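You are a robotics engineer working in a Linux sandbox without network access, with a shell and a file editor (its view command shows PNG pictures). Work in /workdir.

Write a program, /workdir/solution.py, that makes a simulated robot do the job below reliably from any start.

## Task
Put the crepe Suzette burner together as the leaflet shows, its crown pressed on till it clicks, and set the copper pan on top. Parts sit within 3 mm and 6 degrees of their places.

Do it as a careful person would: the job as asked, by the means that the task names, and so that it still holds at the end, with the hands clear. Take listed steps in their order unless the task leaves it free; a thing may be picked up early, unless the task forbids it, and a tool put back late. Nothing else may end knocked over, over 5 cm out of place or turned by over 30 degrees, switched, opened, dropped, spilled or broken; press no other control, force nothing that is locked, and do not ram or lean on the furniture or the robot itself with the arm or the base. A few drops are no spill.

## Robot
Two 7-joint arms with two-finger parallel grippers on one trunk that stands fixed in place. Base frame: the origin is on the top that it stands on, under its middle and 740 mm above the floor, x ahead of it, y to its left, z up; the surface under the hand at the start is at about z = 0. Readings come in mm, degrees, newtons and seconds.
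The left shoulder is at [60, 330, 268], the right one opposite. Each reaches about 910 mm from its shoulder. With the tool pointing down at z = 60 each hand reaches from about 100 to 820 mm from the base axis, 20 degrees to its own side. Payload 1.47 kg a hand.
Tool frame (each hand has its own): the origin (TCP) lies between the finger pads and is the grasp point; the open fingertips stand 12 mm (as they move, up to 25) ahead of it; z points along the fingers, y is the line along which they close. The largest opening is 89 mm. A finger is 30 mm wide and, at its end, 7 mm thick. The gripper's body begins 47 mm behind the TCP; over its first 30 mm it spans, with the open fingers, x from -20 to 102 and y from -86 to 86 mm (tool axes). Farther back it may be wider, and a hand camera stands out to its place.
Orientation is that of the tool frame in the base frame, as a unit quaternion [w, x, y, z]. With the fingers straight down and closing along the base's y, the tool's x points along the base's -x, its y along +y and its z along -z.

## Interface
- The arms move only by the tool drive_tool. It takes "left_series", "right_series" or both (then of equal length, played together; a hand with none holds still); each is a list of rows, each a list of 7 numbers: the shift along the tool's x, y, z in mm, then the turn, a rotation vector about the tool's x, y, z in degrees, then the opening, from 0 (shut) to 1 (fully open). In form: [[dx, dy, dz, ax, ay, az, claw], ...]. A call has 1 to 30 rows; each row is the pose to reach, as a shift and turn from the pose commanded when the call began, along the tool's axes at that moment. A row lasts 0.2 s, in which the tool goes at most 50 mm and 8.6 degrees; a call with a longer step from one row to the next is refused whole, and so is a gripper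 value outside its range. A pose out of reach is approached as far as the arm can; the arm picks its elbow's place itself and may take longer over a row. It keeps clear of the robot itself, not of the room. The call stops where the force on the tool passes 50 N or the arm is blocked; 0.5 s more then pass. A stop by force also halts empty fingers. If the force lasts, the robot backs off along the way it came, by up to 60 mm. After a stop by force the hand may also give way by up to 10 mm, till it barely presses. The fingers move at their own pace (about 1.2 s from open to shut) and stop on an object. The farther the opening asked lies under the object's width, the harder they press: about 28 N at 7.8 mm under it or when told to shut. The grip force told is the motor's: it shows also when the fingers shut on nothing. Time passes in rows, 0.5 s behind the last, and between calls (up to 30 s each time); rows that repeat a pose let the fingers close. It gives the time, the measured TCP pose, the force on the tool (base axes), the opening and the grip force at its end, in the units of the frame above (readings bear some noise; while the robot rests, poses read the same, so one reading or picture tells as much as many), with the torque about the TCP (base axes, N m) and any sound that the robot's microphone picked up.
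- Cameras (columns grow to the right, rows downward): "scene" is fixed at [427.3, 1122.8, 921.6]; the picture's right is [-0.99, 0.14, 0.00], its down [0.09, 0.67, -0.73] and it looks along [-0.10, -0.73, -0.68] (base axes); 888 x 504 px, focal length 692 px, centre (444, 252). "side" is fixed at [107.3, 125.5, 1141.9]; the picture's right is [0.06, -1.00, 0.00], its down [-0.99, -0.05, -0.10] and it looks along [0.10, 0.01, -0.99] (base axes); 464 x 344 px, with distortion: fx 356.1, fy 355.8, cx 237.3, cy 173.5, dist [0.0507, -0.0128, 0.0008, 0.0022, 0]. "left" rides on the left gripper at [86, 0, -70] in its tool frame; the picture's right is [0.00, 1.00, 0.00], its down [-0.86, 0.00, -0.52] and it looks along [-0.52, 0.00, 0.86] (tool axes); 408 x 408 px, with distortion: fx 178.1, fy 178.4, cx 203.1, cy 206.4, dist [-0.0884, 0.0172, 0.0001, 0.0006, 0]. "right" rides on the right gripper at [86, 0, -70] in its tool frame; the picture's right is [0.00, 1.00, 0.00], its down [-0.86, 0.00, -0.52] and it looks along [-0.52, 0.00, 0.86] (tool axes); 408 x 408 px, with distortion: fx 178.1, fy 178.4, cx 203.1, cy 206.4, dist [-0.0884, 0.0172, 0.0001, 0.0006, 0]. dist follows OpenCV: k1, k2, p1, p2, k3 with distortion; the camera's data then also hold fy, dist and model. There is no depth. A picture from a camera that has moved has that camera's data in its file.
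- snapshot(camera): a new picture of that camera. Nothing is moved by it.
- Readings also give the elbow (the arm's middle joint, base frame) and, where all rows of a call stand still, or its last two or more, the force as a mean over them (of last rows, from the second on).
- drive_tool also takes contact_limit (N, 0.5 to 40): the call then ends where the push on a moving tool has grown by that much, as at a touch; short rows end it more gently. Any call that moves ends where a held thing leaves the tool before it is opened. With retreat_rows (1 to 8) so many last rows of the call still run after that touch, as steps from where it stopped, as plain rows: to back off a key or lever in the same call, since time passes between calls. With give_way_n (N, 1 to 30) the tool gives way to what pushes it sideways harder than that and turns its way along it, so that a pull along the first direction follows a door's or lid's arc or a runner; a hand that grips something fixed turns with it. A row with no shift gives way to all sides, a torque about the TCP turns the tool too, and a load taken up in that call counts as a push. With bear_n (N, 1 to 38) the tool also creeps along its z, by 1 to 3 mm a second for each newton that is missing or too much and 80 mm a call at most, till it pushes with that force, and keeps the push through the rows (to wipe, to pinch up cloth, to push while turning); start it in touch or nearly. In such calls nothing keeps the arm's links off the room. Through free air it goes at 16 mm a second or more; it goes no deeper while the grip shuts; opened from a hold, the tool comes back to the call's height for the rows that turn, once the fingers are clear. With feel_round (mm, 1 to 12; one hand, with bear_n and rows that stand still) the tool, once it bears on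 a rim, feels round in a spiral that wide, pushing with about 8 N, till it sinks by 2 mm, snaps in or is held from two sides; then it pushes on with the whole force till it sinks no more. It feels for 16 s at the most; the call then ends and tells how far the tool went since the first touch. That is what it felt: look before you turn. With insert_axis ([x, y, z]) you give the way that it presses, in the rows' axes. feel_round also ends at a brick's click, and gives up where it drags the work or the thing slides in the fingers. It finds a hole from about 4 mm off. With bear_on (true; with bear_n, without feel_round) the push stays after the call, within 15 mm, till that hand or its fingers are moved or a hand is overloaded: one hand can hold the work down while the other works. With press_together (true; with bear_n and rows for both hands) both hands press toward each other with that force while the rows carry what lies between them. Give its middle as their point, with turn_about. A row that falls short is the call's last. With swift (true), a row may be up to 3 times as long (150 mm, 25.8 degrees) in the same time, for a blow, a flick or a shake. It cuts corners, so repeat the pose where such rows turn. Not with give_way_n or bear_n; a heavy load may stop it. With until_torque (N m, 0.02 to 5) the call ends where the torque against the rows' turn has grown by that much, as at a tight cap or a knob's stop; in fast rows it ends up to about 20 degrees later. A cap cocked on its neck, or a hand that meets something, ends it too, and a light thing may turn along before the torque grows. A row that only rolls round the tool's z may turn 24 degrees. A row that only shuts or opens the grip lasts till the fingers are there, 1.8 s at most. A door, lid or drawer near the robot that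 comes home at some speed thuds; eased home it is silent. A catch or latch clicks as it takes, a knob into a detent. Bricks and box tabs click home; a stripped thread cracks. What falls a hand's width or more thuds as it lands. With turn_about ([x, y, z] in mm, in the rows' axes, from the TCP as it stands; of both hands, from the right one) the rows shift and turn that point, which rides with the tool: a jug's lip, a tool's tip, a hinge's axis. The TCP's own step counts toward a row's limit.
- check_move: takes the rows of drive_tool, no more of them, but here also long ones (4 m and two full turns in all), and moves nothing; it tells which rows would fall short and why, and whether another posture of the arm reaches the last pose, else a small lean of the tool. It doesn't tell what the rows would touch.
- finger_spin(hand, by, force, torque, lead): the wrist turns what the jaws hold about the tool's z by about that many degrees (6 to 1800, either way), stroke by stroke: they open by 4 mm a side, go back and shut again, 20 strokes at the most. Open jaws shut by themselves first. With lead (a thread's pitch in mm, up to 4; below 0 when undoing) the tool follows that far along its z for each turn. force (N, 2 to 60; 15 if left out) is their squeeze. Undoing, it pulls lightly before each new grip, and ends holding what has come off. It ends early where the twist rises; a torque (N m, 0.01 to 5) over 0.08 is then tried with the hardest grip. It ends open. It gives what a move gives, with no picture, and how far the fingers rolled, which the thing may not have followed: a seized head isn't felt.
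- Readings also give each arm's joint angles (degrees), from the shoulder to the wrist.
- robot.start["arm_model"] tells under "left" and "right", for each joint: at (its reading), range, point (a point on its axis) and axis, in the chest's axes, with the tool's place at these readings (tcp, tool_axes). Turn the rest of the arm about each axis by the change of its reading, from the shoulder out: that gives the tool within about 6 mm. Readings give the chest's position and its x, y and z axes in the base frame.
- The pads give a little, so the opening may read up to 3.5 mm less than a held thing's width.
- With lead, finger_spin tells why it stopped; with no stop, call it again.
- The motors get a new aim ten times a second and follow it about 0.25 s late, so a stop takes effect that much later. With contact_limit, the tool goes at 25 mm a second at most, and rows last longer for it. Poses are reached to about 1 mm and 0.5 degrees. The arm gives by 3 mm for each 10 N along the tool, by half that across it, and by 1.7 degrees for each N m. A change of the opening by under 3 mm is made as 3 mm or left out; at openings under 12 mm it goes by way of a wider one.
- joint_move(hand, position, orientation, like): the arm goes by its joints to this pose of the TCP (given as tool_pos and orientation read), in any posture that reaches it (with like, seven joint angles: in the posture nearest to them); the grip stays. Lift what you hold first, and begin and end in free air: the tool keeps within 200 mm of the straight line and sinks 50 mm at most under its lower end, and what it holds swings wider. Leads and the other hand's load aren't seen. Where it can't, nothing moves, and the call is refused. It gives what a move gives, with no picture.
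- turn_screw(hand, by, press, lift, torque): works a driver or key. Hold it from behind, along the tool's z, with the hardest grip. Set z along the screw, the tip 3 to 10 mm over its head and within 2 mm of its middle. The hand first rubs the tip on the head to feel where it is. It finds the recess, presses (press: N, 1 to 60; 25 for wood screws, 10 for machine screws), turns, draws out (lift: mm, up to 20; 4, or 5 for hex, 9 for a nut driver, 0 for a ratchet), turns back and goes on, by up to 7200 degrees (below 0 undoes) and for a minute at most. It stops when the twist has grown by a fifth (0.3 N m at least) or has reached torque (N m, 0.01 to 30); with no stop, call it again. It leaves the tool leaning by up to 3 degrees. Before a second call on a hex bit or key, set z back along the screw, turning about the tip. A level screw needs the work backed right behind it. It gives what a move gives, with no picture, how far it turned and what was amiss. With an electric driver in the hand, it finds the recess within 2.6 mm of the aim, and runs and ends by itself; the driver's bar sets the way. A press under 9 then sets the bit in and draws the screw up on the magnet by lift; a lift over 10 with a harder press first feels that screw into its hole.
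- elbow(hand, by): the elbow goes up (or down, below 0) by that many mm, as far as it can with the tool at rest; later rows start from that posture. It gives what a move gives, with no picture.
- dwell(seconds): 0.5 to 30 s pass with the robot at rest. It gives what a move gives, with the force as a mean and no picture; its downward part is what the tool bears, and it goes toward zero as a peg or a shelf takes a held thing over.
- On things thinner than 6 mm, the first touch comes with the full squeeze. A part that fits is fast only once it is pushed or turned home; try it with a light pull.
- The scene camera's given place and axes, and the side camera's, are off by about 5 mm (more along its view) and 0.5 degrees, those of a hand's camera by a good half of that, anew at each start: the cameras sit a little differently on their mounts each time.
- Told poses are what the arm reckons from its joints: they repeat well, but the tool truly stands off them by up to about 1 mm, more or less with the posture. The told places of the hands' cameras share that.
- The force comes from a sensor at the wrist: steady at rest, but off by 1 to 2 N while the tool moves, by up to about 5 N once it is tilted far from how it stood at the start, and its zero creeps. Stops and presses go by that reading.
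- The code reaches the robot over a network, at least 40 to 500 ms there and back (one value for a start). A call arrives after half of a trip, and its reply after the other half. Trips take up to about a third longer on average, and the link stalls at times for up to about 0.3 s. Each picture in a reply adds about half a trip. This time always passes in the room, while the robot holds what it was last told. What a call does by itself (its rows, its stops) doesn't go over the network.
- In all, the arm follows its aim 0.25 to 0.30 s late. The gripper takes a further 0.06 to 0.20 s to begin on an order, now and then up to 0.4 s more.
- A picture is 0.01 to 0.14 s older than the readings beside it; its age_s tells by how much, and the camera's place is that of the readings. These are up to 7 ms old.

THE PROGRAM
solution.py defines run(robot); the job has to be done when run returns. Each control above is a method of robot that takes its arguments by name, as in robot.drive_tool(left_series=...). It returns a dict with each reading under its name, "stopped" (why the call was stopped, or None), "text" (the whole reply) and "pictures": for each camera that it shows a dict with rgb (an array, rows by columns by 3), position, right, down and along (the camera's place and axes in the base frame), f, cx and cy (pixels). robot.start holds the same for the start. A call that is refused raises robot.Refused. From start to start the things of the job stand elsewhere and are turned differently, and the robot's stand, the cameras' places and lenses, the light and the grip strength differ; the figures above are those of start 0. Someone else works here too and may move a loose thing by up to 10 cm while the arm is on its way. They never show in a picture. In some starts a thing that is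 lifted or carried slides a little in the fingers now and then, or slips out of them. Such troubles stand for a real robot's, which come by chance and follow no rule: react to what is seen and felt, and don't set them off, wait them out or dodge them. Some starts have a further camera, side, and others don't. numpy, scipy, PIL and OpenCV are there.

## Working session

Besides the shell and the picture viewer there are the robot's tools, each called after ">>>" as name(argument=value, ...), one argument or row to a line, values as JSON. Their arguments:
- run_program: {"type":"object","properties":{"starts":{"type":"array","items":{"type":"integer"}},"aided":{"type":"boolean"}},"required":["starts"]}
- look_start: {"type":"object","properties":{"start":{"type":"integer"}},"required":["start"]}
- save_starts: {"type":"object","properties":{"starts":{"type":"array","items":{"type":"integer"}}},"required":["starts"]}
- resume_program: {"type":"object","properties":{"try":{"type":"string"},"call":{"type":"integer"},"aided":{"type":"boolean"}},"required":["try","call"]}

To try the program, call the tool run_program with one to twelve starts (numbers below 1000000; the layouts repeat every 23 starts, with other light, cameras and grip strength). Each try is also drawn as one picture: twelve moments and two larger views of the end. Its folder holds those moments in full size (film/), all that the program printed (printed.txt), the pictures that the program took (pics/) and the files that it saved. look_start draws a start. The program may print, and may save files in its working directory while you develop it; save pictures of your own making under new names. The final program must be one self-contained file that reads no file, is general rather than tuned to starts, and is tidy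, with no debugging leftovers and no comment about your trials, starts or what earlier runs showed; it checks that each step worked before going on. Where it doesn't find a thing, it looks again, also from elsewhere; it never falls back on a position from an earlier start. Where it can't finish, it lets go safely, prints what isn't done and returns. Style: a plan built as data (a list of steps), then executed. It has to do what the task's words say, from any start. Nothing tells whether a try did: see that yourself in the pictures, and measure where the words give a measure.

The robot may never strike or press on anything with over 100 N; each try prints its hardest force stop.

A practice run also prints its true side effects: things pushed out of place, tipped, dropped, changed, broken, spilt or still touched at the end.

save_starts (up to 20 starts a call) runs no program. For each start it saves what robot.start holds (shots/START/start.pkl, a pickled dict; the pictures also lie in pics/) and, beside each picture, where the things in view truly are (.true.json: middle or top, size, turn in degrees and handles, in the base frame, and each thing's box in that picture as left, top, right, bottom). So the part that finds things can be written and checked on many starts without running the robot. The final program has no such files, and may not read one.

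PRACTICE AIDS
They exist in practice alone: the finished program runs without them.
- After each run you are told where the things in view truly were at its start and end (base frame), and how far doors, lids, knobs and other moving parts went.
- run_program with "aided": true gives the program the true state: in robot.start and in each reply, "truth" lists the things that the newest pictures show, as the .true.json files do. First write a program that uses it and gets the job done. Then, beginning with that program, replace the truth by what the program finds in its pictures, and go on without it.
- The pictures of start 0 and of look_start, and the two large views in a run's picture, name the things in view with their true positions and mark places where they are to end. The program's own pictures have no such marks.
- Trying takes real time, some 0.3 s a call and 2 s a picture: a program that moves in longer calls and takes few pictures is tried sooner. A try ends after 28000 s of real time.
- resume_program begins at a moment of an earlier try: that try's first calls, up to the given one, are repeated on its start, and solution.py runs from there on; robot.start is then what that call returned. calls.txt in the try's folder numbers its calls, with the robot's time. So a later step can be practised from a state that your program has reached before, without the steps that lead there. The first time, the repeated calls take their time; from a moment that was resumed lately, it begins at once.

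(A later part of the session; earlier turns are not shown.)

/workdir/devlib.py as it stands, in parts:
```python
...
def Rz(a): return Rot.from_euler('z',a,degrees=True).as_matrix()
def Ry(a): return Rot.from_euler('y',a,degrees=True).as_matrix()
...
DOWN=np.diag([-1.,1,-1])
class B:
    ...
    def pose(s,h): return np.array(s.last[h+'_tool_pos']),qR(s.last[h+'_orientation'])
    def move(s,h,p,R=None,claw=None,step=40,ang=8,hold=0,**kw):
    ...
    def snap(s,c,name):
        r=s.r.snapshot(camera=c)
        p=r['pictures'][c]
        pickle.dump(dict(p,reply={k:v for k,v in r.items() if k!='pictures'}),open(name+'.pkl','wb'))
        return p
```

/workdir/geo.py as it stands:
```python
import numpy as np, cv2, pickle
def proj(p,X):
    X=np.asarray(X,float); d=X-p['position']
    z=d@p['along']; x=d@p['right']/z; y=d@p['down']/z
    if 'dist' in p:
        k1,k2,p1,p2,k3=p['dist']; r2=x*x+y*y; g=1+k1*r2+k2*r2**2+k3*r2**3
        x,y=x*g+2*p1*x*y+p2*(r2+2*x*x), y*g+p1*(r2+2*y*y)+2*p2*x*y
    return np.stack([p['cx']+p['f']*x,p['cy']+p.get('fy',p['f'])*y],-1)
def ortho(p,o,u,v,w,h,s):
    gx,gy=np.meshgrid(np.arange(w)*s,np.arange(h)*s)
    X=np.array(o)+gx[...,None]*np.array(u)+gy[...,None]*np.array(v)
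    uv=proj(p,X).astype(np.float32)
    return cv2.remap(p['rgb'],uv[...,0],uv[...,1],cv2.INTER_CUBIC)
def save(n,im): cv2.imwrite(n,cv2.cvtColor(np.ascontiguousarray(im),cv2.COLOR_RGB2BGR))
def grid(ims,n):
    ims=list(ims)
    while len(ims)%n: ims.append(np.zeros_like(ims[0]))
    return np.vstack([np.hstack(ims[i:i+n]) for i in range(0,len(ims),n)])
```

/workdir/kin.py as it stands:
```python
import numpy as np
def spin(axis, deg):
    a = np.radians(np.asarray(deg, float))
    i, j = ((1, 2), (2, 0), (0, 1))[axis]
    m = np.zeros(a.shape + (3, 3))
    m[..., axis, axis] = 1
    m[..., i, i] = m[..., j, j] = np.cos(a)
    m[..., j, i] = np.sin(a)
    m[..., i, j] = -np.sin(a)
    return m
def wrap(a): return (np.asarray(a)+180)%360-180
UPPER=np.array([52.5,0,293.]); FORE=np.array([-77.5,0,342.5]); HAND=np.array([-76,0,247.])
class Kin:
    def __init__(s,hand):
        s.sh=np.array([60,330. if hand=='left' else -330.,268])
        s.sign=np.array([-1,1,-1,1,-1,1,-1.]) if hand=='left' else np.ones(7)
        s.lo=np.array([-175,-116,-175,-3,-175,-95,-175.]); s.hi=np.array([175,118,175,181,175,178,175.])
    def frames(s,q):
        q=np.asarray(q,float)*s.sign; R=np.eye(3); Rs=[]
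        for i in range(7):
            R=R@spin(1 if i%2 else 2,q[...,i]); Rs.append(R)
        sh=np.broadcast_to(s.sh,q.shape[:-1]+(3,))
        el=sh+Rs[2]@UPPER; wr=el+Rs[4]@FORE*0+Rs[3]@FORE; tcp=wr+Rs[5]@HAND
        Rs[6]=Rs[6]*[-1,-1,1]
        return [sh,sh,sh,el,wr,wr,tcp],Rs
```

View /workdir/v/a.png

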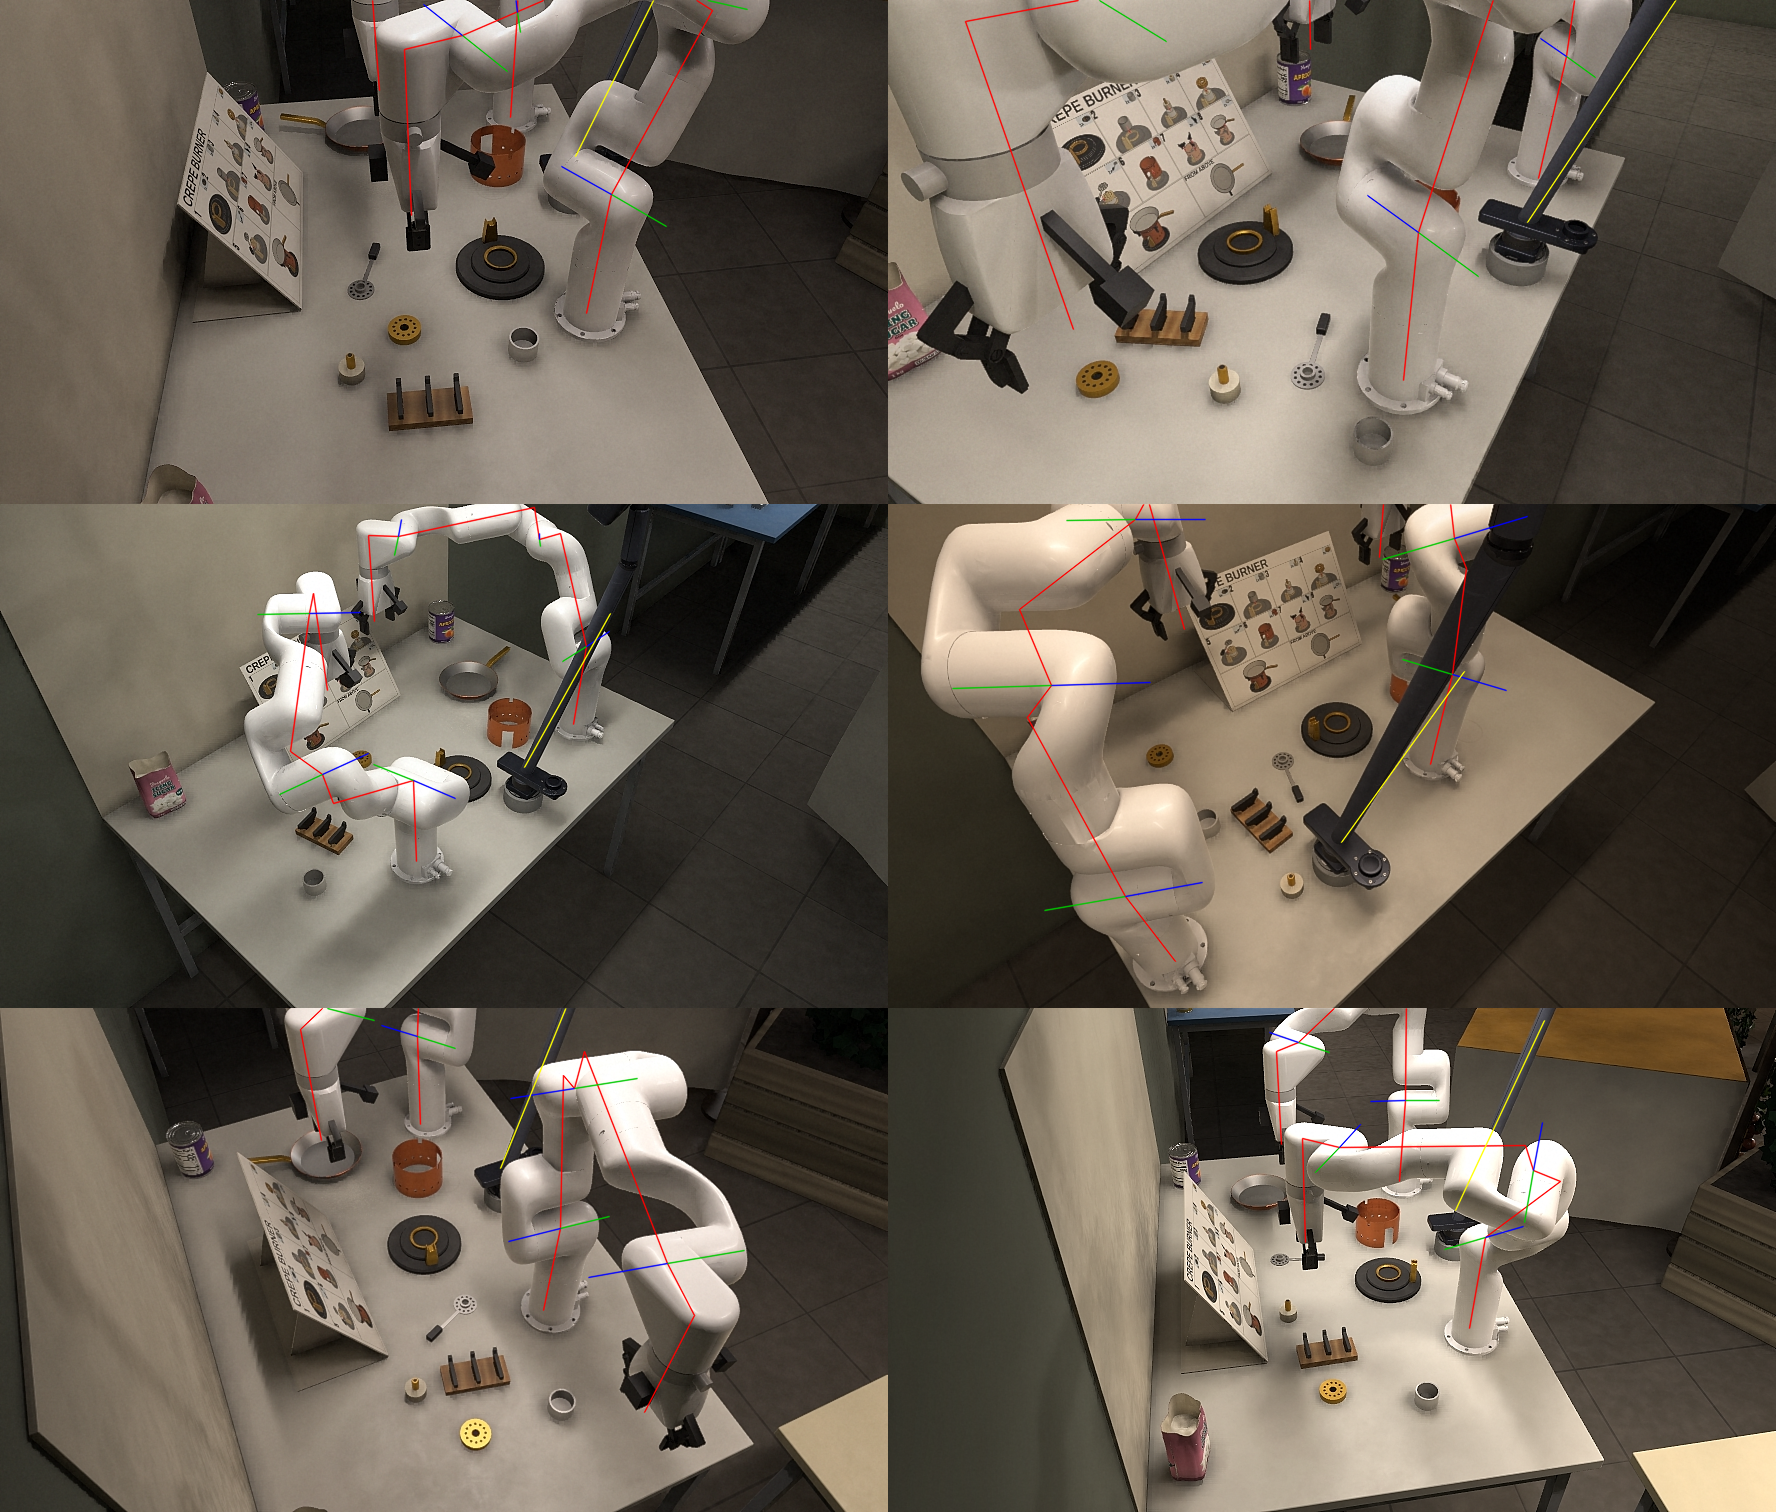

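```bash
cd /workdir; cat >> kin.py <<'E'
    def postures(s,p,R):
        R7=R*[-1,-1,1]; u=R7.T@(p-s.sh)
        j7=wrap(np.degrees(np.arctan2(u[1],-u[0]))+np.arange(-180,180,3.))
        R6=R7@spin(2,-j7); v=p-R6@HAND-s.sh
        lu,lf=np.linalg.norm(UPPER),np.linalg.norm(FORE)
        with np.errstate(invalid='ignore'):
            j4=np.degrees(np.arccos(((v*v).sum(1)-lu*lu-lf*lf)/(2*lu*lf))+np.arctan2(UPPER[0],UPPER[2])-np.arctan2(FORE[0],FORE[2]))
            v4=spin(1,-j4)@UPPER+FORE; v6=np.einsum('nji,nj->ni',R6,v)
            first=np.degrees(np.arcsin(-v6[:,1]/v4[:,0]))
        out=[]
        for j5 in (first,wrap(180-first)):
            j6=wrap(np.degrees(np.arctan2(v4[:,0]*np.cos(np.radians(j5)),v4[:,2])-np.arctan2(v6[:,0],v6[:,2])))
            R3=R6@spin(1,-j6)@spin(2,-j5)@spin(1,-j4)
            for k in (1,-1):
                j1=np.degrees(np.arctan2(k*R3[:,1,2],k*R3[:,0,2])); j2=k*np.degrees(np.arccos(np.clip(R3[:,2,2],-1,1))); j3=np.degrees(np.arctan2(k*R3[:,2,1],-k*R3[:,2,0]))
                out.append(np.stack([j1,j2,j3,j4,j5,j6,j7],1))
        q=np.concatenate(out)*s.sign
        return q[((q>s.lo+4)&(q<s.hi-4)).all(1)]
    def best(s,p,R):
        q=s.postures(np.array(p,float),R)
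        if not len(q): return None
        c=(q[:,2]/40)**2+(q[:,4]/70)**2+(np.maximum(0,20-np.minimum(q-s.lo,s.hi-q))**2).sum(1)/100
        return q[c.argmin()]
E
cat >> devlib.py <<'E'
def Rq(R):
    q=Rot.from_matrix(R).as_quat(); return [float(q[3]),*map(float,q[:3])]
def jm(b,h,p,R):
    q=Kin(h).best(p,R)
    if q is None: print('no ik',p); return False
    t=b.last['time']
    try: b.last=b.r.joint_move(hand=h,position=[float(x) for x in p],orientation=Rq(R),like=[float(x) for x in q])
    except b.r.Refused as e: print('refused',p,q.round(),e); return False
    print('jm',np.round(p),b.last[h+'_tool_pos'],'dq',np.round(b.last[h+'_joint angles']-q,0),q.round(),'%.1fs'%(b.last['time']-t),b.last['stopped'])
    return True
def viewpose(t,az,tilt,dist,a=12):
    R=Rz(az)@Ry(-tilt)@DOWN
    a=math.radians(a)
    d=R@np.array([-math.sin(a),0,math.cos(a)])
    c=np.array(t,float)-d*dist
    return c-R@np.array([86,0,-70.]),R
def tour(b,h,name,t,views,zs=220):
    for k,v in enumerate(views):
        p,R=viewpose(t,*v)
        c=b.pose(h)[0]
        b.move(h,[c[0],c[1],max(c[2],zs)])
        if not jm(b,h,[p[0],p[1],max(p[2],zs)],R): continue
        r=b.move(h,p,R,hold=2)
        print(name,k,r['stopped'],np.round(p),r[h+'_tool_pos'],r[h+'_joint angles'])
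        b.snap(h,f'{name}{k}')
    c=b.pose(h)[0]
    b.move(h,[c[0],c[1],max(c[2],zs)])
E
cat > e1.py <<'E'
def run(robot):
    b=B(robot)
    T={}
    for t in robot.start['truth']: T.setdefault(t['name'],[]).append(t)
    c=lambda n,z,i=0:[*T[n][i]['centre'][:2],z]
    jm(b,'right',[200,-650,300],Rz(120)@DOWN)
    print(b.last['text'])
    tour(b,'left','base',c('burner base',25),[(180,-12,190),(90,-12,190),(270,-12,190),(36,-12,190),(216,35,170),(306,40,170),(126,45,170),(36,30,170)])
    tour(b,'left','wick',c('wick block',30),[(180,-12,135),(90,-12,135),(90,50,90),(200,50,90)])
    tour(b,'left','reg',c('flame regulator',10),[(200,-12,135),(110,-12,135),(200,40,100),(110,40,110)])
    tour(b,'left','supp',c('pan support',35,2),[(185,55,100),(185,30,100),(95,40,110),(275,40,110),(275,-12,130)])
    tour(b,'left','crown',c('burner crown',10),[(200,-12,125),(270,45,90)])
    tour(b,'left','cup',c('fuel cup',20),[(90,-12,125),(90,45,100)])
    jm(b,'left',[300,550,300],Rz(200)@DOWN)
    tour(b,'right','pan',[344,-278,30],[(195,55,170),(105,45,200),(285,50,220),(195,-12,230)])
    tour(b,'right','panh',[379,-410,35],[(195,60,110),(195,-12,140)])
E
cat kin.py devlib.py e1.py > solution.py
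```

```text
(no output)
```

>>> run_program(
  starts=[10],
  aided=true,
)

```text
start 10: the program ran to its end; ended at 243 s after 132 calls; force stops 0; side effects: none; picture: runs/006_start10/film.png
truly, at the start (base frame, mm): burner base middle [404.0, 157.0, 36.0], turned -54.0 degrees; fuel cup middle [232.0, 235.0, 18.0], turned 68.0 degrees; wick block middle [403.0, 645.0, 27.0], turned -116.0 degrees; flame regulator middle [491.0, 439.0, 8.0], turned -160.0 degrees; copper wind guard middle [179.0, -31.0, 42.0], turned -146.0 degrees; pan support middle [278.0, 384.0, 29.0], turned -85.0 degrees; pan support middle [323.0, 388.0, 29.0], turned -85.0 degrees; pan support middle [367.0, 392.0, 29.0], turned -85.0 degrees; copper pan middle [358.0, -331.0, 22.0], turned -75.0 degrees; burner crown middle [250.0, 492.0, 7.0], turned 33.0 degrees; slotted block middle [323.0, 386.0, 8.0], turned -85.0 degrees; leaflet middle [674.0, 159.0, 133.0], turned -89.0 degrees
truly, at the end (base frame, mm): burner base middle [404.0, 157.0, 36.0], turned -54.0 degrees; fuel cup middle [232.0, 235.0, 18.0], turned 68.0 degrees; wick block middle [403.0, 645.0, 27.0], turned -116.0 degrees; flame regulator middle [491.0, 439.0, 8.0], turned -160.0 degrees; copper wind guard middle [179.0, -31.0, 42.0], turned -146.0 degrees; pan support middle [278.0, 384.0, 29.0], turned -85.0 degrees; pan support middle [323.0, 388.0, 29.0], turned -85.0 degrees; pan support middle [367.0, 392.0, 29.0], turned -85.0 degrees; copper pan middle [358.0, -331.0, 22.0], turned -75.0 degrees; burner crown middle [250.0, 492.0, 7.0], turned 33.0 degrees; slotted block middle [323.0, 386.0, 8.0], turned -85.0 degrees; can of fruit middle [707.0, -370.0, 58.0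], turned -96.0 degrees
m [373. 323. 220.] [373.1, 322.3, 220.3] dq [ 1.  0. -1. -0. -0.  0.  1.] [ 10. -29.  -1. 145. -13.  67. 110.] 2.4s None
supp 4 None [373. 323.  79.] [373.0, 323.2, 78.3] [7.9, -11.9, -1.0, 157.5, -19.6, 38.4, 117.5]
refused [np.float64(184.62852062394606), np.float64(468.2067273371694), 220] [-62. -78.   3. 169.  11.  80. -42.] it found no way there; nothing moved
jm [250. 457. 220.] [249.9, 457.3, 220.3] dq [ 2. -0. -2.  0. -0. -0.  1.] [-56. -16.  -3. 139.  22.  97.  27.] 2.8s None
crown 1 None [250. 457.  70.] [250.2, 456.5, 70.5] [-51.4, 2.8, -4.6, 148.1, 24.9, 70.6, 16.4]
jm [232. 305. 220.] [231.9, 304.3, 220.0] dq [-1. -0.  1.  0.  1.  0. -1.] [  -9.  -68.    1.  164.   12.   85. -100.] 3.6s None
cup 0 None [232. 305.  59.] [231.5, 304.7, 59.0] [35.5, -93.1, -80.6, 181.0, -70.6, 85.9, -53.6]
jm [232. 261. 220.] [231.9, 261.0, 220.0] dq [ 1. -0. -0.  0. -0.  0.  0.] [ 50. -29.   5. 150. -23.  97. -31.] 2.4s None
cup 1 None [232. 261.  86.] [231.2, 262.5, 86.1] [48.4, -10.3, 4.4, 159.6, -26.3, 71.1, -19.8]
jm [300 550 300] [300.2, 550.7, 300.2] dq [ 2. -0. -1.  0. -1. -0.  1.] [-43. -30.  -0. 133.  -0.  77. -23.] 3.0s None
jm [ 392. -265.  220.] [391.9, -264.7, 219.9] dq [-0. -0.  0.  0.  0. -0.  0.] [ 14.  22.  -2.  96.  -2. 116.  -3.] 2.8s None
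pan 0 None [ 392. -265.  127.] [392.0, -265.8, 126.9] [13.3, 29.0, -1.0, 102.4, -1.8, 103.5, -2.2]
jm [ 359. -333.  220.] [358.8, -333.7, 220.0] dq [ 1. -0. -1.  0.  0. -0.  0.] [-17. -11.  -9. 136.  31.  89.  39.] 2.0s None
pan 1 None [ 359. -333.  150.] [358.4, -333.5, 150.4] [-15.8, -4.3, -9.5, 140.6, 32.8, 78.4, 33.1]
jm [ 322. -196.  220.] [322.3, -195.1, 220.3] dq [-3.  0.  3. -0.  0. -0. -0.] [ 67. -10. -10. 136. -36.  93. -36.] 2.7s None
pan 2 None [ 322. -196.  154.] [321.5, -195.9, 153.5] [62.3, -3.2, -7.0, 141.0, -36.6, 81.9, -31.1]
jm [ 277. -296.  220.] [276.6, -295.7, 220.2] dq [ 0. -0.  0.  0.  0. -0.  0.] [  6. -70.   1. 168.   3.  70. -10.] 2.4s None
pan 3 None [ 277. -296.  174.] [276.5, -296.3, 173.5] [6.1, -69.7, 1.5, 175.6, 3.4, 62.3, -9.6]
jm [ 380. -410.  220.] [379.9, -409.9, 219.8] dq [-2. -0.  2. -0. -0.  0.  1.] [  2.  21.  -4. 101. -15. 116. -17.] 2.9s None
panh 0 None [ 380. -410.  108.] [379.5, -409.0, 108.6] [-0.7, 30.6, -1.6, 106.2, -14.6, 101.3, -12.9]
jm [ 312. -428.  220.] [311.6, -427.7, 219.8] dq [-1.  0.  1. -0.  1.  0. -1.] [-25. -51.  -2. 161.   7.  61. -44.] 2.6s None
panh 1 None [ 312. -428.   89.] [312.8, -428.6, 88.5] [-21.2, -32.8, -4.6, 174.9, 10.7, 29.0, -49.3]
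```

```bash
cd /workdir; head -50 runs/006_start10/printed.txt | grep -v '^\(left\|right\|chest\)'
```

```text
jm [ 200 -650  300] [199.6, -649.9, 299.6] dq [ 0.  0. -0. -0.  0.  0.  0.] [-66. -25.  -0. 129.  -0.  76.  -6.] 3.6s None
time: 3.6
jm [334. 157. 220.] [333.9, 156.8, 219.8] dq [-1. -0.  1.  0.  1. -0. -1.] [ 34. -37.   2. 153.  -7.  54.  40.] 3.3s None
base 0 None [334. 157. 129.] [334.2, 157.2, 129.2] [31.0, -26.8, 4.5, 163.1, -8.6, 34.1, 41.9]
jm [404. 227. 220.] [403.4, 226.8, 219.9] dq [ 1. -0. -1.  0. -0. -0.  0.] [  9. -23.   1. 142.  14.  60. -87.] 3.6s None
base 1 None [404. 227. 129.] [404.2, 226.4, 129.1] [11.5, -13.9, 0.0, 150.2, 17.4, 42.5, -91.0]
jm [404.  87. 220.] [403.7, 87.2, 219.6] dq [-16.   0.  16.   0.   1.  -0.  -1.] [ 60.  -3. -19. 120. -11.  70. 135.] 5.5s None
base 2 None [404.  87. 129.] [404.3, 87.9, 128.9] [42.6, 4.1, -3.3, 128.5, -10.9, 55.6, 136.1]
jm [460. 198. 220.] [459.9, 198.0, 219.5] dq [ 6.  0. -6. -0. -0.  0.  0.] [  -9.   -3.   22.  120.   11.   71. -135.] 6.4s None
base 3 None [460. 198. 129.] [460.8, 197.3, 129.4] [-2.3, 4.5, 16.7, 128.2, 9.6, 55.6, -135.6]
jm [415. 165. 220.] [415.1, 164.9, 220.0] dq [ 1.  0. -1.  0.  0. -0.  0.] [ 32.   4. -23. 115.  26.  87.  38.] 4.5s None
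base 4 None [415. 165. 133.] [414.9, 165.1, 132.7] [32.6, 11.6, -22.7, 121.6, 29.4, 76.4, 31.0]
jm [390. 176. 220.] [390.8, 175.7, 219.7] dq [-2.  0.  2. -0.  2.  1. -1.] [ 23. -41.  -5. 165.  43.  28. 110.] 2.5s None
base 5 None [390. 176. 131.] [389.9, 175.6, 131.5] [47.5, -25.1, -23.1, 165.7, 78.6, 10.0, 74.0]
jm [423. 131. 220.] [423.3, 130.3, 220.5] dq [-2.  0.  3. -0. -1.  0.  1.] [ 41.  26.  -6.  87. -11. 110. -19.] 3.7s None
base 6 None [423. 131. 129.] [421.9, 131.1, 128.6] [40.6, 31.1, -5.0, 94.7, -10.7, 97.2, -16.3]
jm [401. 154. 220.] [400.6, 154.8, 219.6] dq [-1.  0.  1.  0. -0. -0.  0.] [ 37. -21.   4. 144. -35.  55. -83.] 2.4s None
base 7 None [401. 154. 134.] [400.4, 154.0, 133.8] [33.6, -11.4, 5.5, 150.0, -44.1, 41.8, -71.3]
jm [333. 645. 220.] [332.9, 645.1, 220.3] dq [-0. -0. -0.  0.  0. -0. -0.] [-51. -15.  -2. 136.  11.  52. -60.] 3.1s None
wick 0 None [333. 645.  79.] [333.0, 645.3, 78.2] [-47.8, 1.8, -3.4, 145.2, 21.3, 27.0, -69.8]
jm [403. 715. 220.] [402.8, 714.7, 220.1] dq [-1.  0.  1.  0. -0. -0.  0.] [ -49.   17.   -2.   96.    8.   77. -144.] 2.8s None
wick 1 None [403. 715.  79.] [403.1, 714.3, 78.6] [-50.1, 26.0, -1.2, 106.6, 9.7, 57.2, -147.1]
jm [403. 674. 220.] [402.8, 674.5, 220.0] dq [ 2.  0. -2.  0. -0.  0.  0.] [-53.  -8.  20. 139. -69.  40. -70.] 2.7s None
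wick 2 None [403. 674.  93.] [403.1, 673.6, 92.7] [-49.8, 10.8, 17.2, 138.4, -93.6, 42.7, -42.8]
jm [375. 635. 220.] [375.4, 634.5, 219.5] dq [-1. -0.  1.  0. -0. -0.  0.] [-32.  36.  -5.  73. -12. 119. -19.] 3.5s None
wick 3 None [375. 635.  93.] [375.2, 635.7, 94.1] [-33.1, 44.1, -4.7, 81.1, -10.8, 103.1, -15.6]
jm [426. 415. 220.] [425.0, 414.9, 220.1] dq [ 0.  0. -0. -0. -0.  0.  0.] [-16. -27.   3. 147.   0.  48.   7.] 2.7s None
reg 0 None [426. 415.  59.] [426.6, 415.0, 58.2] [-17.8, -2.8, 4.6, 158.3, -5.3, 12.4, 11.9]
jm [467. 504. 220.] [467.6, 504.6, 220.5] dq [ 6.  0. -6. -0. -1.  0.  0.] [ -57.   -4.   28.  122.   15.   64. -106.] 3.4s None
reg 1 None [467. 504.  59.] [467.4, 504.1, 57.9] [-52.5, 13.8, 25.3, 133.1, 10.6, 36.2, -106.2]
jm [461. 428. 220.] [460.8, 428.1, 220.3] dq [ 0. -0.  0.  0. -0. -0.  0.] [-16.  24.   1.  88.   3. 108.   4.] 3.3s None
reg 2 None [461. 428.  73.] [460.5, 427.0, 73.1] [-15.6, 33.5, 0.3, 98.6, 2.8, 87.7, 3.6]
```

```bash
cd /workdir; python3 -c "
from geo import *
import glob
fs=[f for n in 'base wick crown supp reg cup pan'.split() for f in sorted(glob.glob(f'runs/006_start10/{n}*.pkl'))]
ims=[]
for f in fs:
    im=np.clip(pickle.load(open(f,'rb'))['rgb'][:300,54:354]*1.3,0,255).astype(np.uint8)
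    cv2.putText(im,f.split('/')[-1][:-4],(3,14),0,0.5,(255,0,0)); ims.append(im)
save('v/a.png',grid(ims,6))
"
```

```text
(no output)
```

View /workdir/v/a.png

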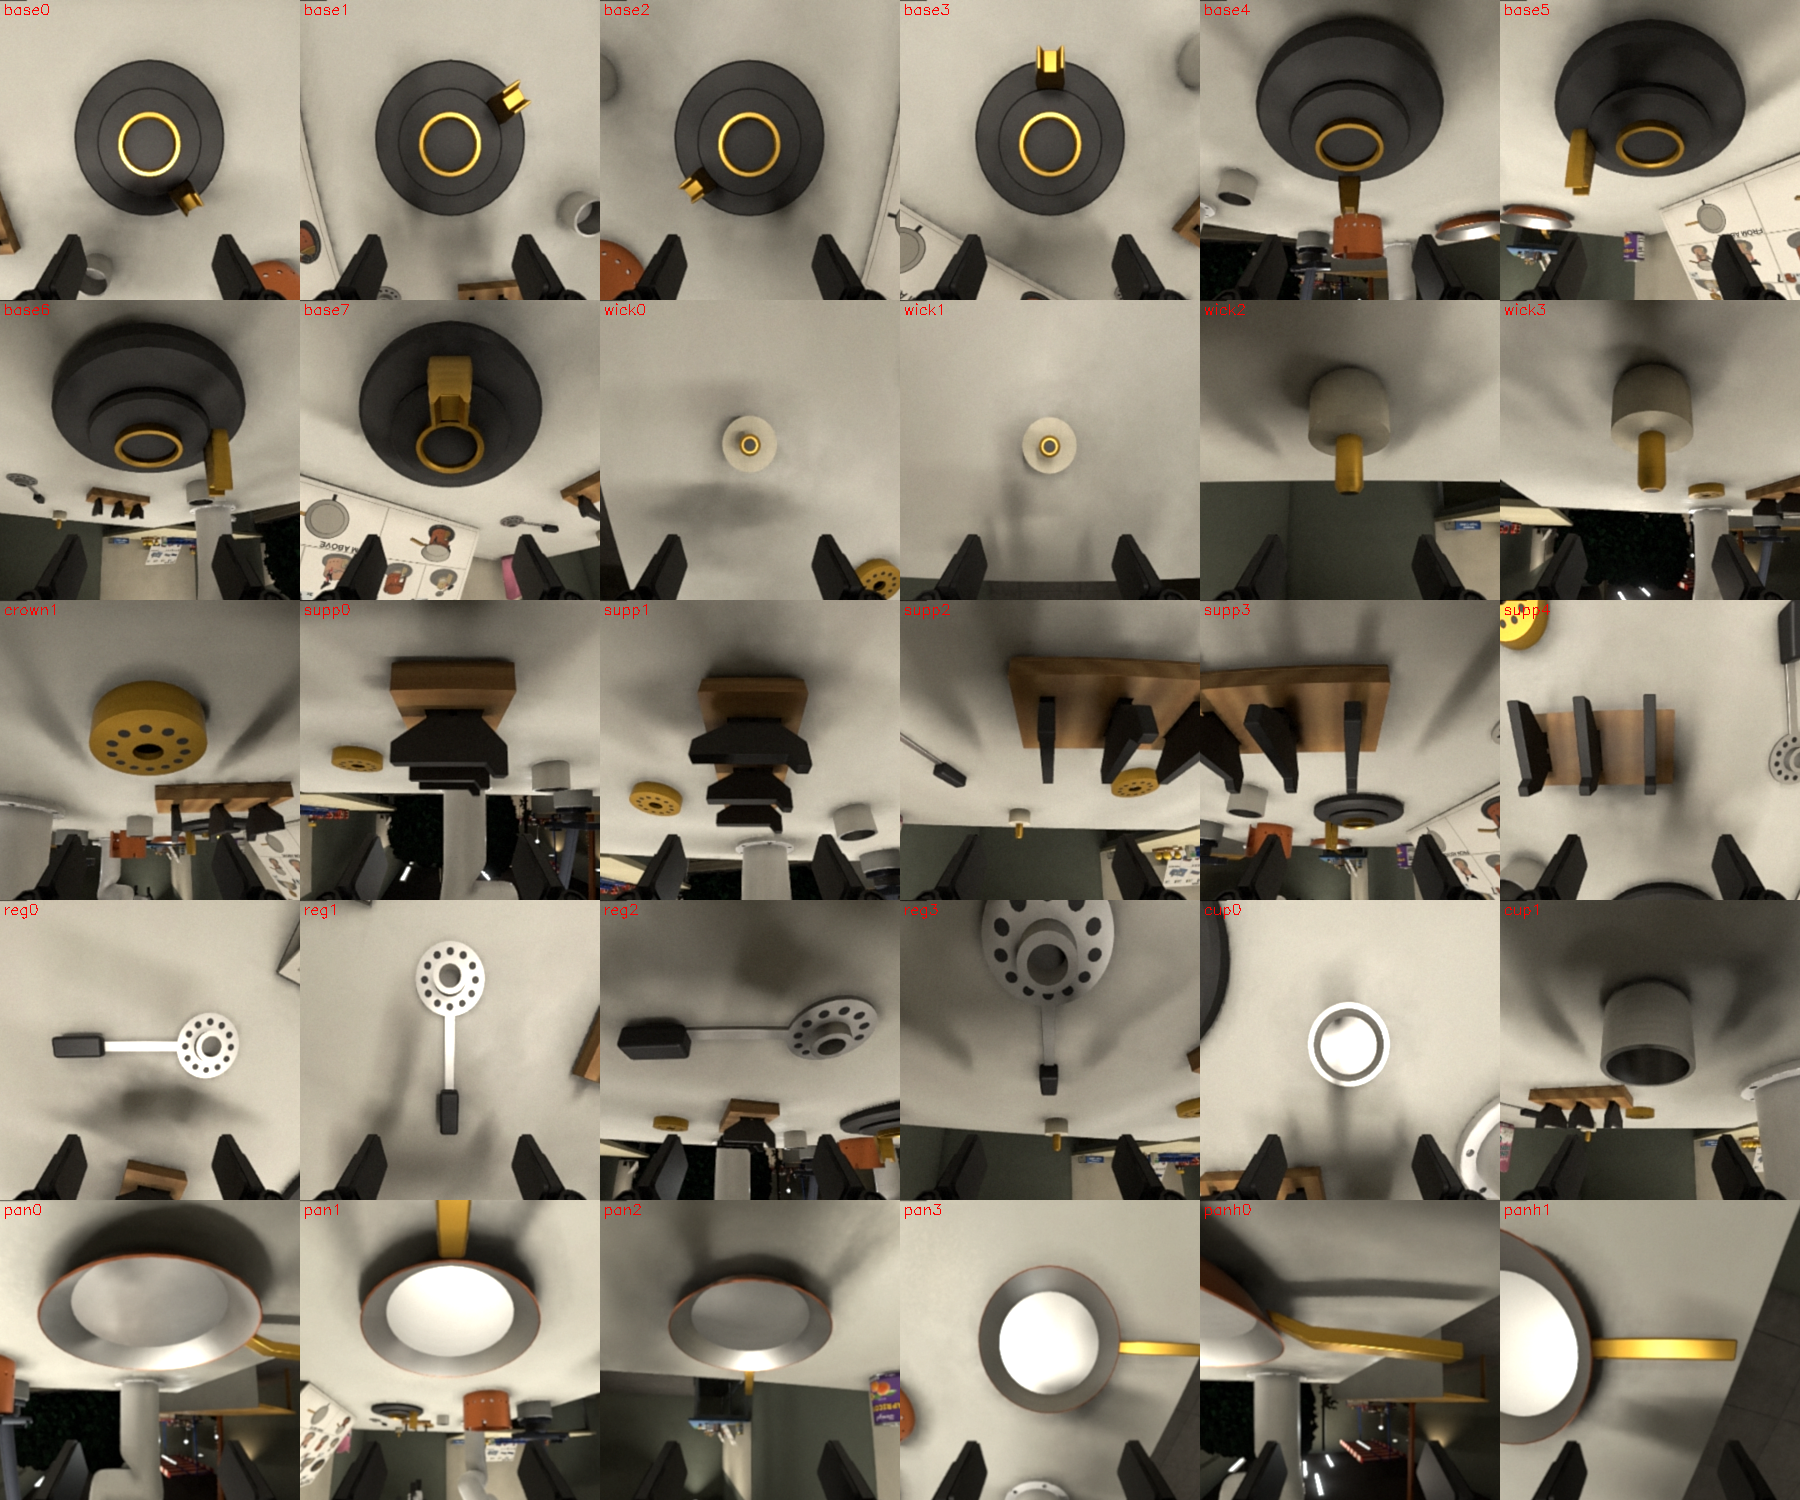

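```bash
cd /workdir
cat > meas.py <<'E'
from geo import *
def L(run,n): return pickle.load(open(f'runs/{run}/{n}.pkl','rb'))
def section(p,o,u,v,ur,vr,s,label='',gain=1.4,step=10):
    o=np.array(o,float);u=np.array(u,float);v=np.array(v,float)
    w=int((ur[1]-ur[0])/s);h=int((vr[1]-vr[0])/s)
    im=ortho(p,o+u*ur[0]+v*vr[1],u,-v,w,h,s)
    im=np.clip(255*(im/255.*gain)**0.7,0,255).astype(np.uint8)
    ov=im.copy()
    for a in range(int(np.ceil(ur[0]/step))*step,int(ur[1]),step):
        x=int(round((a-ur[0])/s)); cv2.line(ov,(x,0),(x,h),(0,255,255),1); cv2.putText(im,str(a),(x-8,h-3),0,.35,(255,0,0))
    for a in range(int(np.ceil(vr[0]/step))*step,int(vr[1]),step):
        y=int(round((vr[1]-a)/s)); cv2.line(ov,(0,y),(w,y),(0,255,255),1); cv2.putText(im,str(a),(0,y+3),0,.35,(255,0,0))
    im=cv2.addWeighted(im,.8,ov,.2,0); cv2.putText(im,label,(25,12),0,.5,(255,0,255))
    return im
def ax(yaw):
    a=np.radians(yaw); return np.array([np.cos(a),np.sin(a),0]),np.array([-np.sin(a),np.cos(a),0]),np.array([0,0,1.])
def pack(ims,W=1800):
    rows=[];cur=[]
    for im in ims:
        if sum(i.shape[1] for i in cur)+im.shape[1]>W: rows.append(cur);cur=[]
        cur.append(im)
    rows.append(cur); out=[]
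    for r in rows:
        h=max(i.shape[0] for i in r); x=np.hstack([np.pad(i,((0,h-i.shape[0]),(0,0),(0,0))) for i in r]); out.append(np.pad(x,((0,4),(0,W-x.shape[1]),(0,0))))
    return np.vstack(out)
E
python3 -c "
from meas import *
r='006_start10'
X,Y,Z=ax(-54);o=[404,157,0]
ims=[section(L(r,'base6'),o,Y,Z,(-95,95),(-15,85),.2,'base6'),
section(L(r,'base7'),o-74*Y,X,Z,(-30,30),(0,85),.2,'base7 y=-74'),
section(L(r,'base3'),o+62*Z,X,Y,(-30,30),(-95,-40),.2,'base3 z=62')]
X,Y,Z=ax(-85);o=np.array([367,392,0])
ims+=[section(L(r,'supp0'),o+4*Y,X,Z,(-45,45),(0,65),.15,'supp0')]
X,Y,Z=ax(0)
ims+=[section(L(r,'wick2'),[403,645,0],X,Z,(-30,30),(-10,65),.15,'wick2'),section(L(r,'cup1'),[232,235,0],X,Z,(-35,35),(-10,55),.15,'cup')]
X,Y,Z=ax(-160);o=np.array([491,439,0])+47.5*Y
ims+=[section(L(r,'reg0'),o+3*Z,Y,X,(-130,35),(-30,30),.18,'reg z3'),section(L(r,'reg2'),o,Y,Z,(-130,35),(-25,35),.19,'reg')]
X,Y,Z=ax(-75);o=np.array([358,-331,0])-55*X
ims+=[section(L(r,'panh0'),o+8*Y,X,Z,(50,210),(0,60),.18,'pan'),section(L(r,'panh1'),o+43*Z,X,Y,(50,210),(-25,25),.18,'pan z43')]
save('v/a.png',pack(ims))
"
```

```text
(no output)
```

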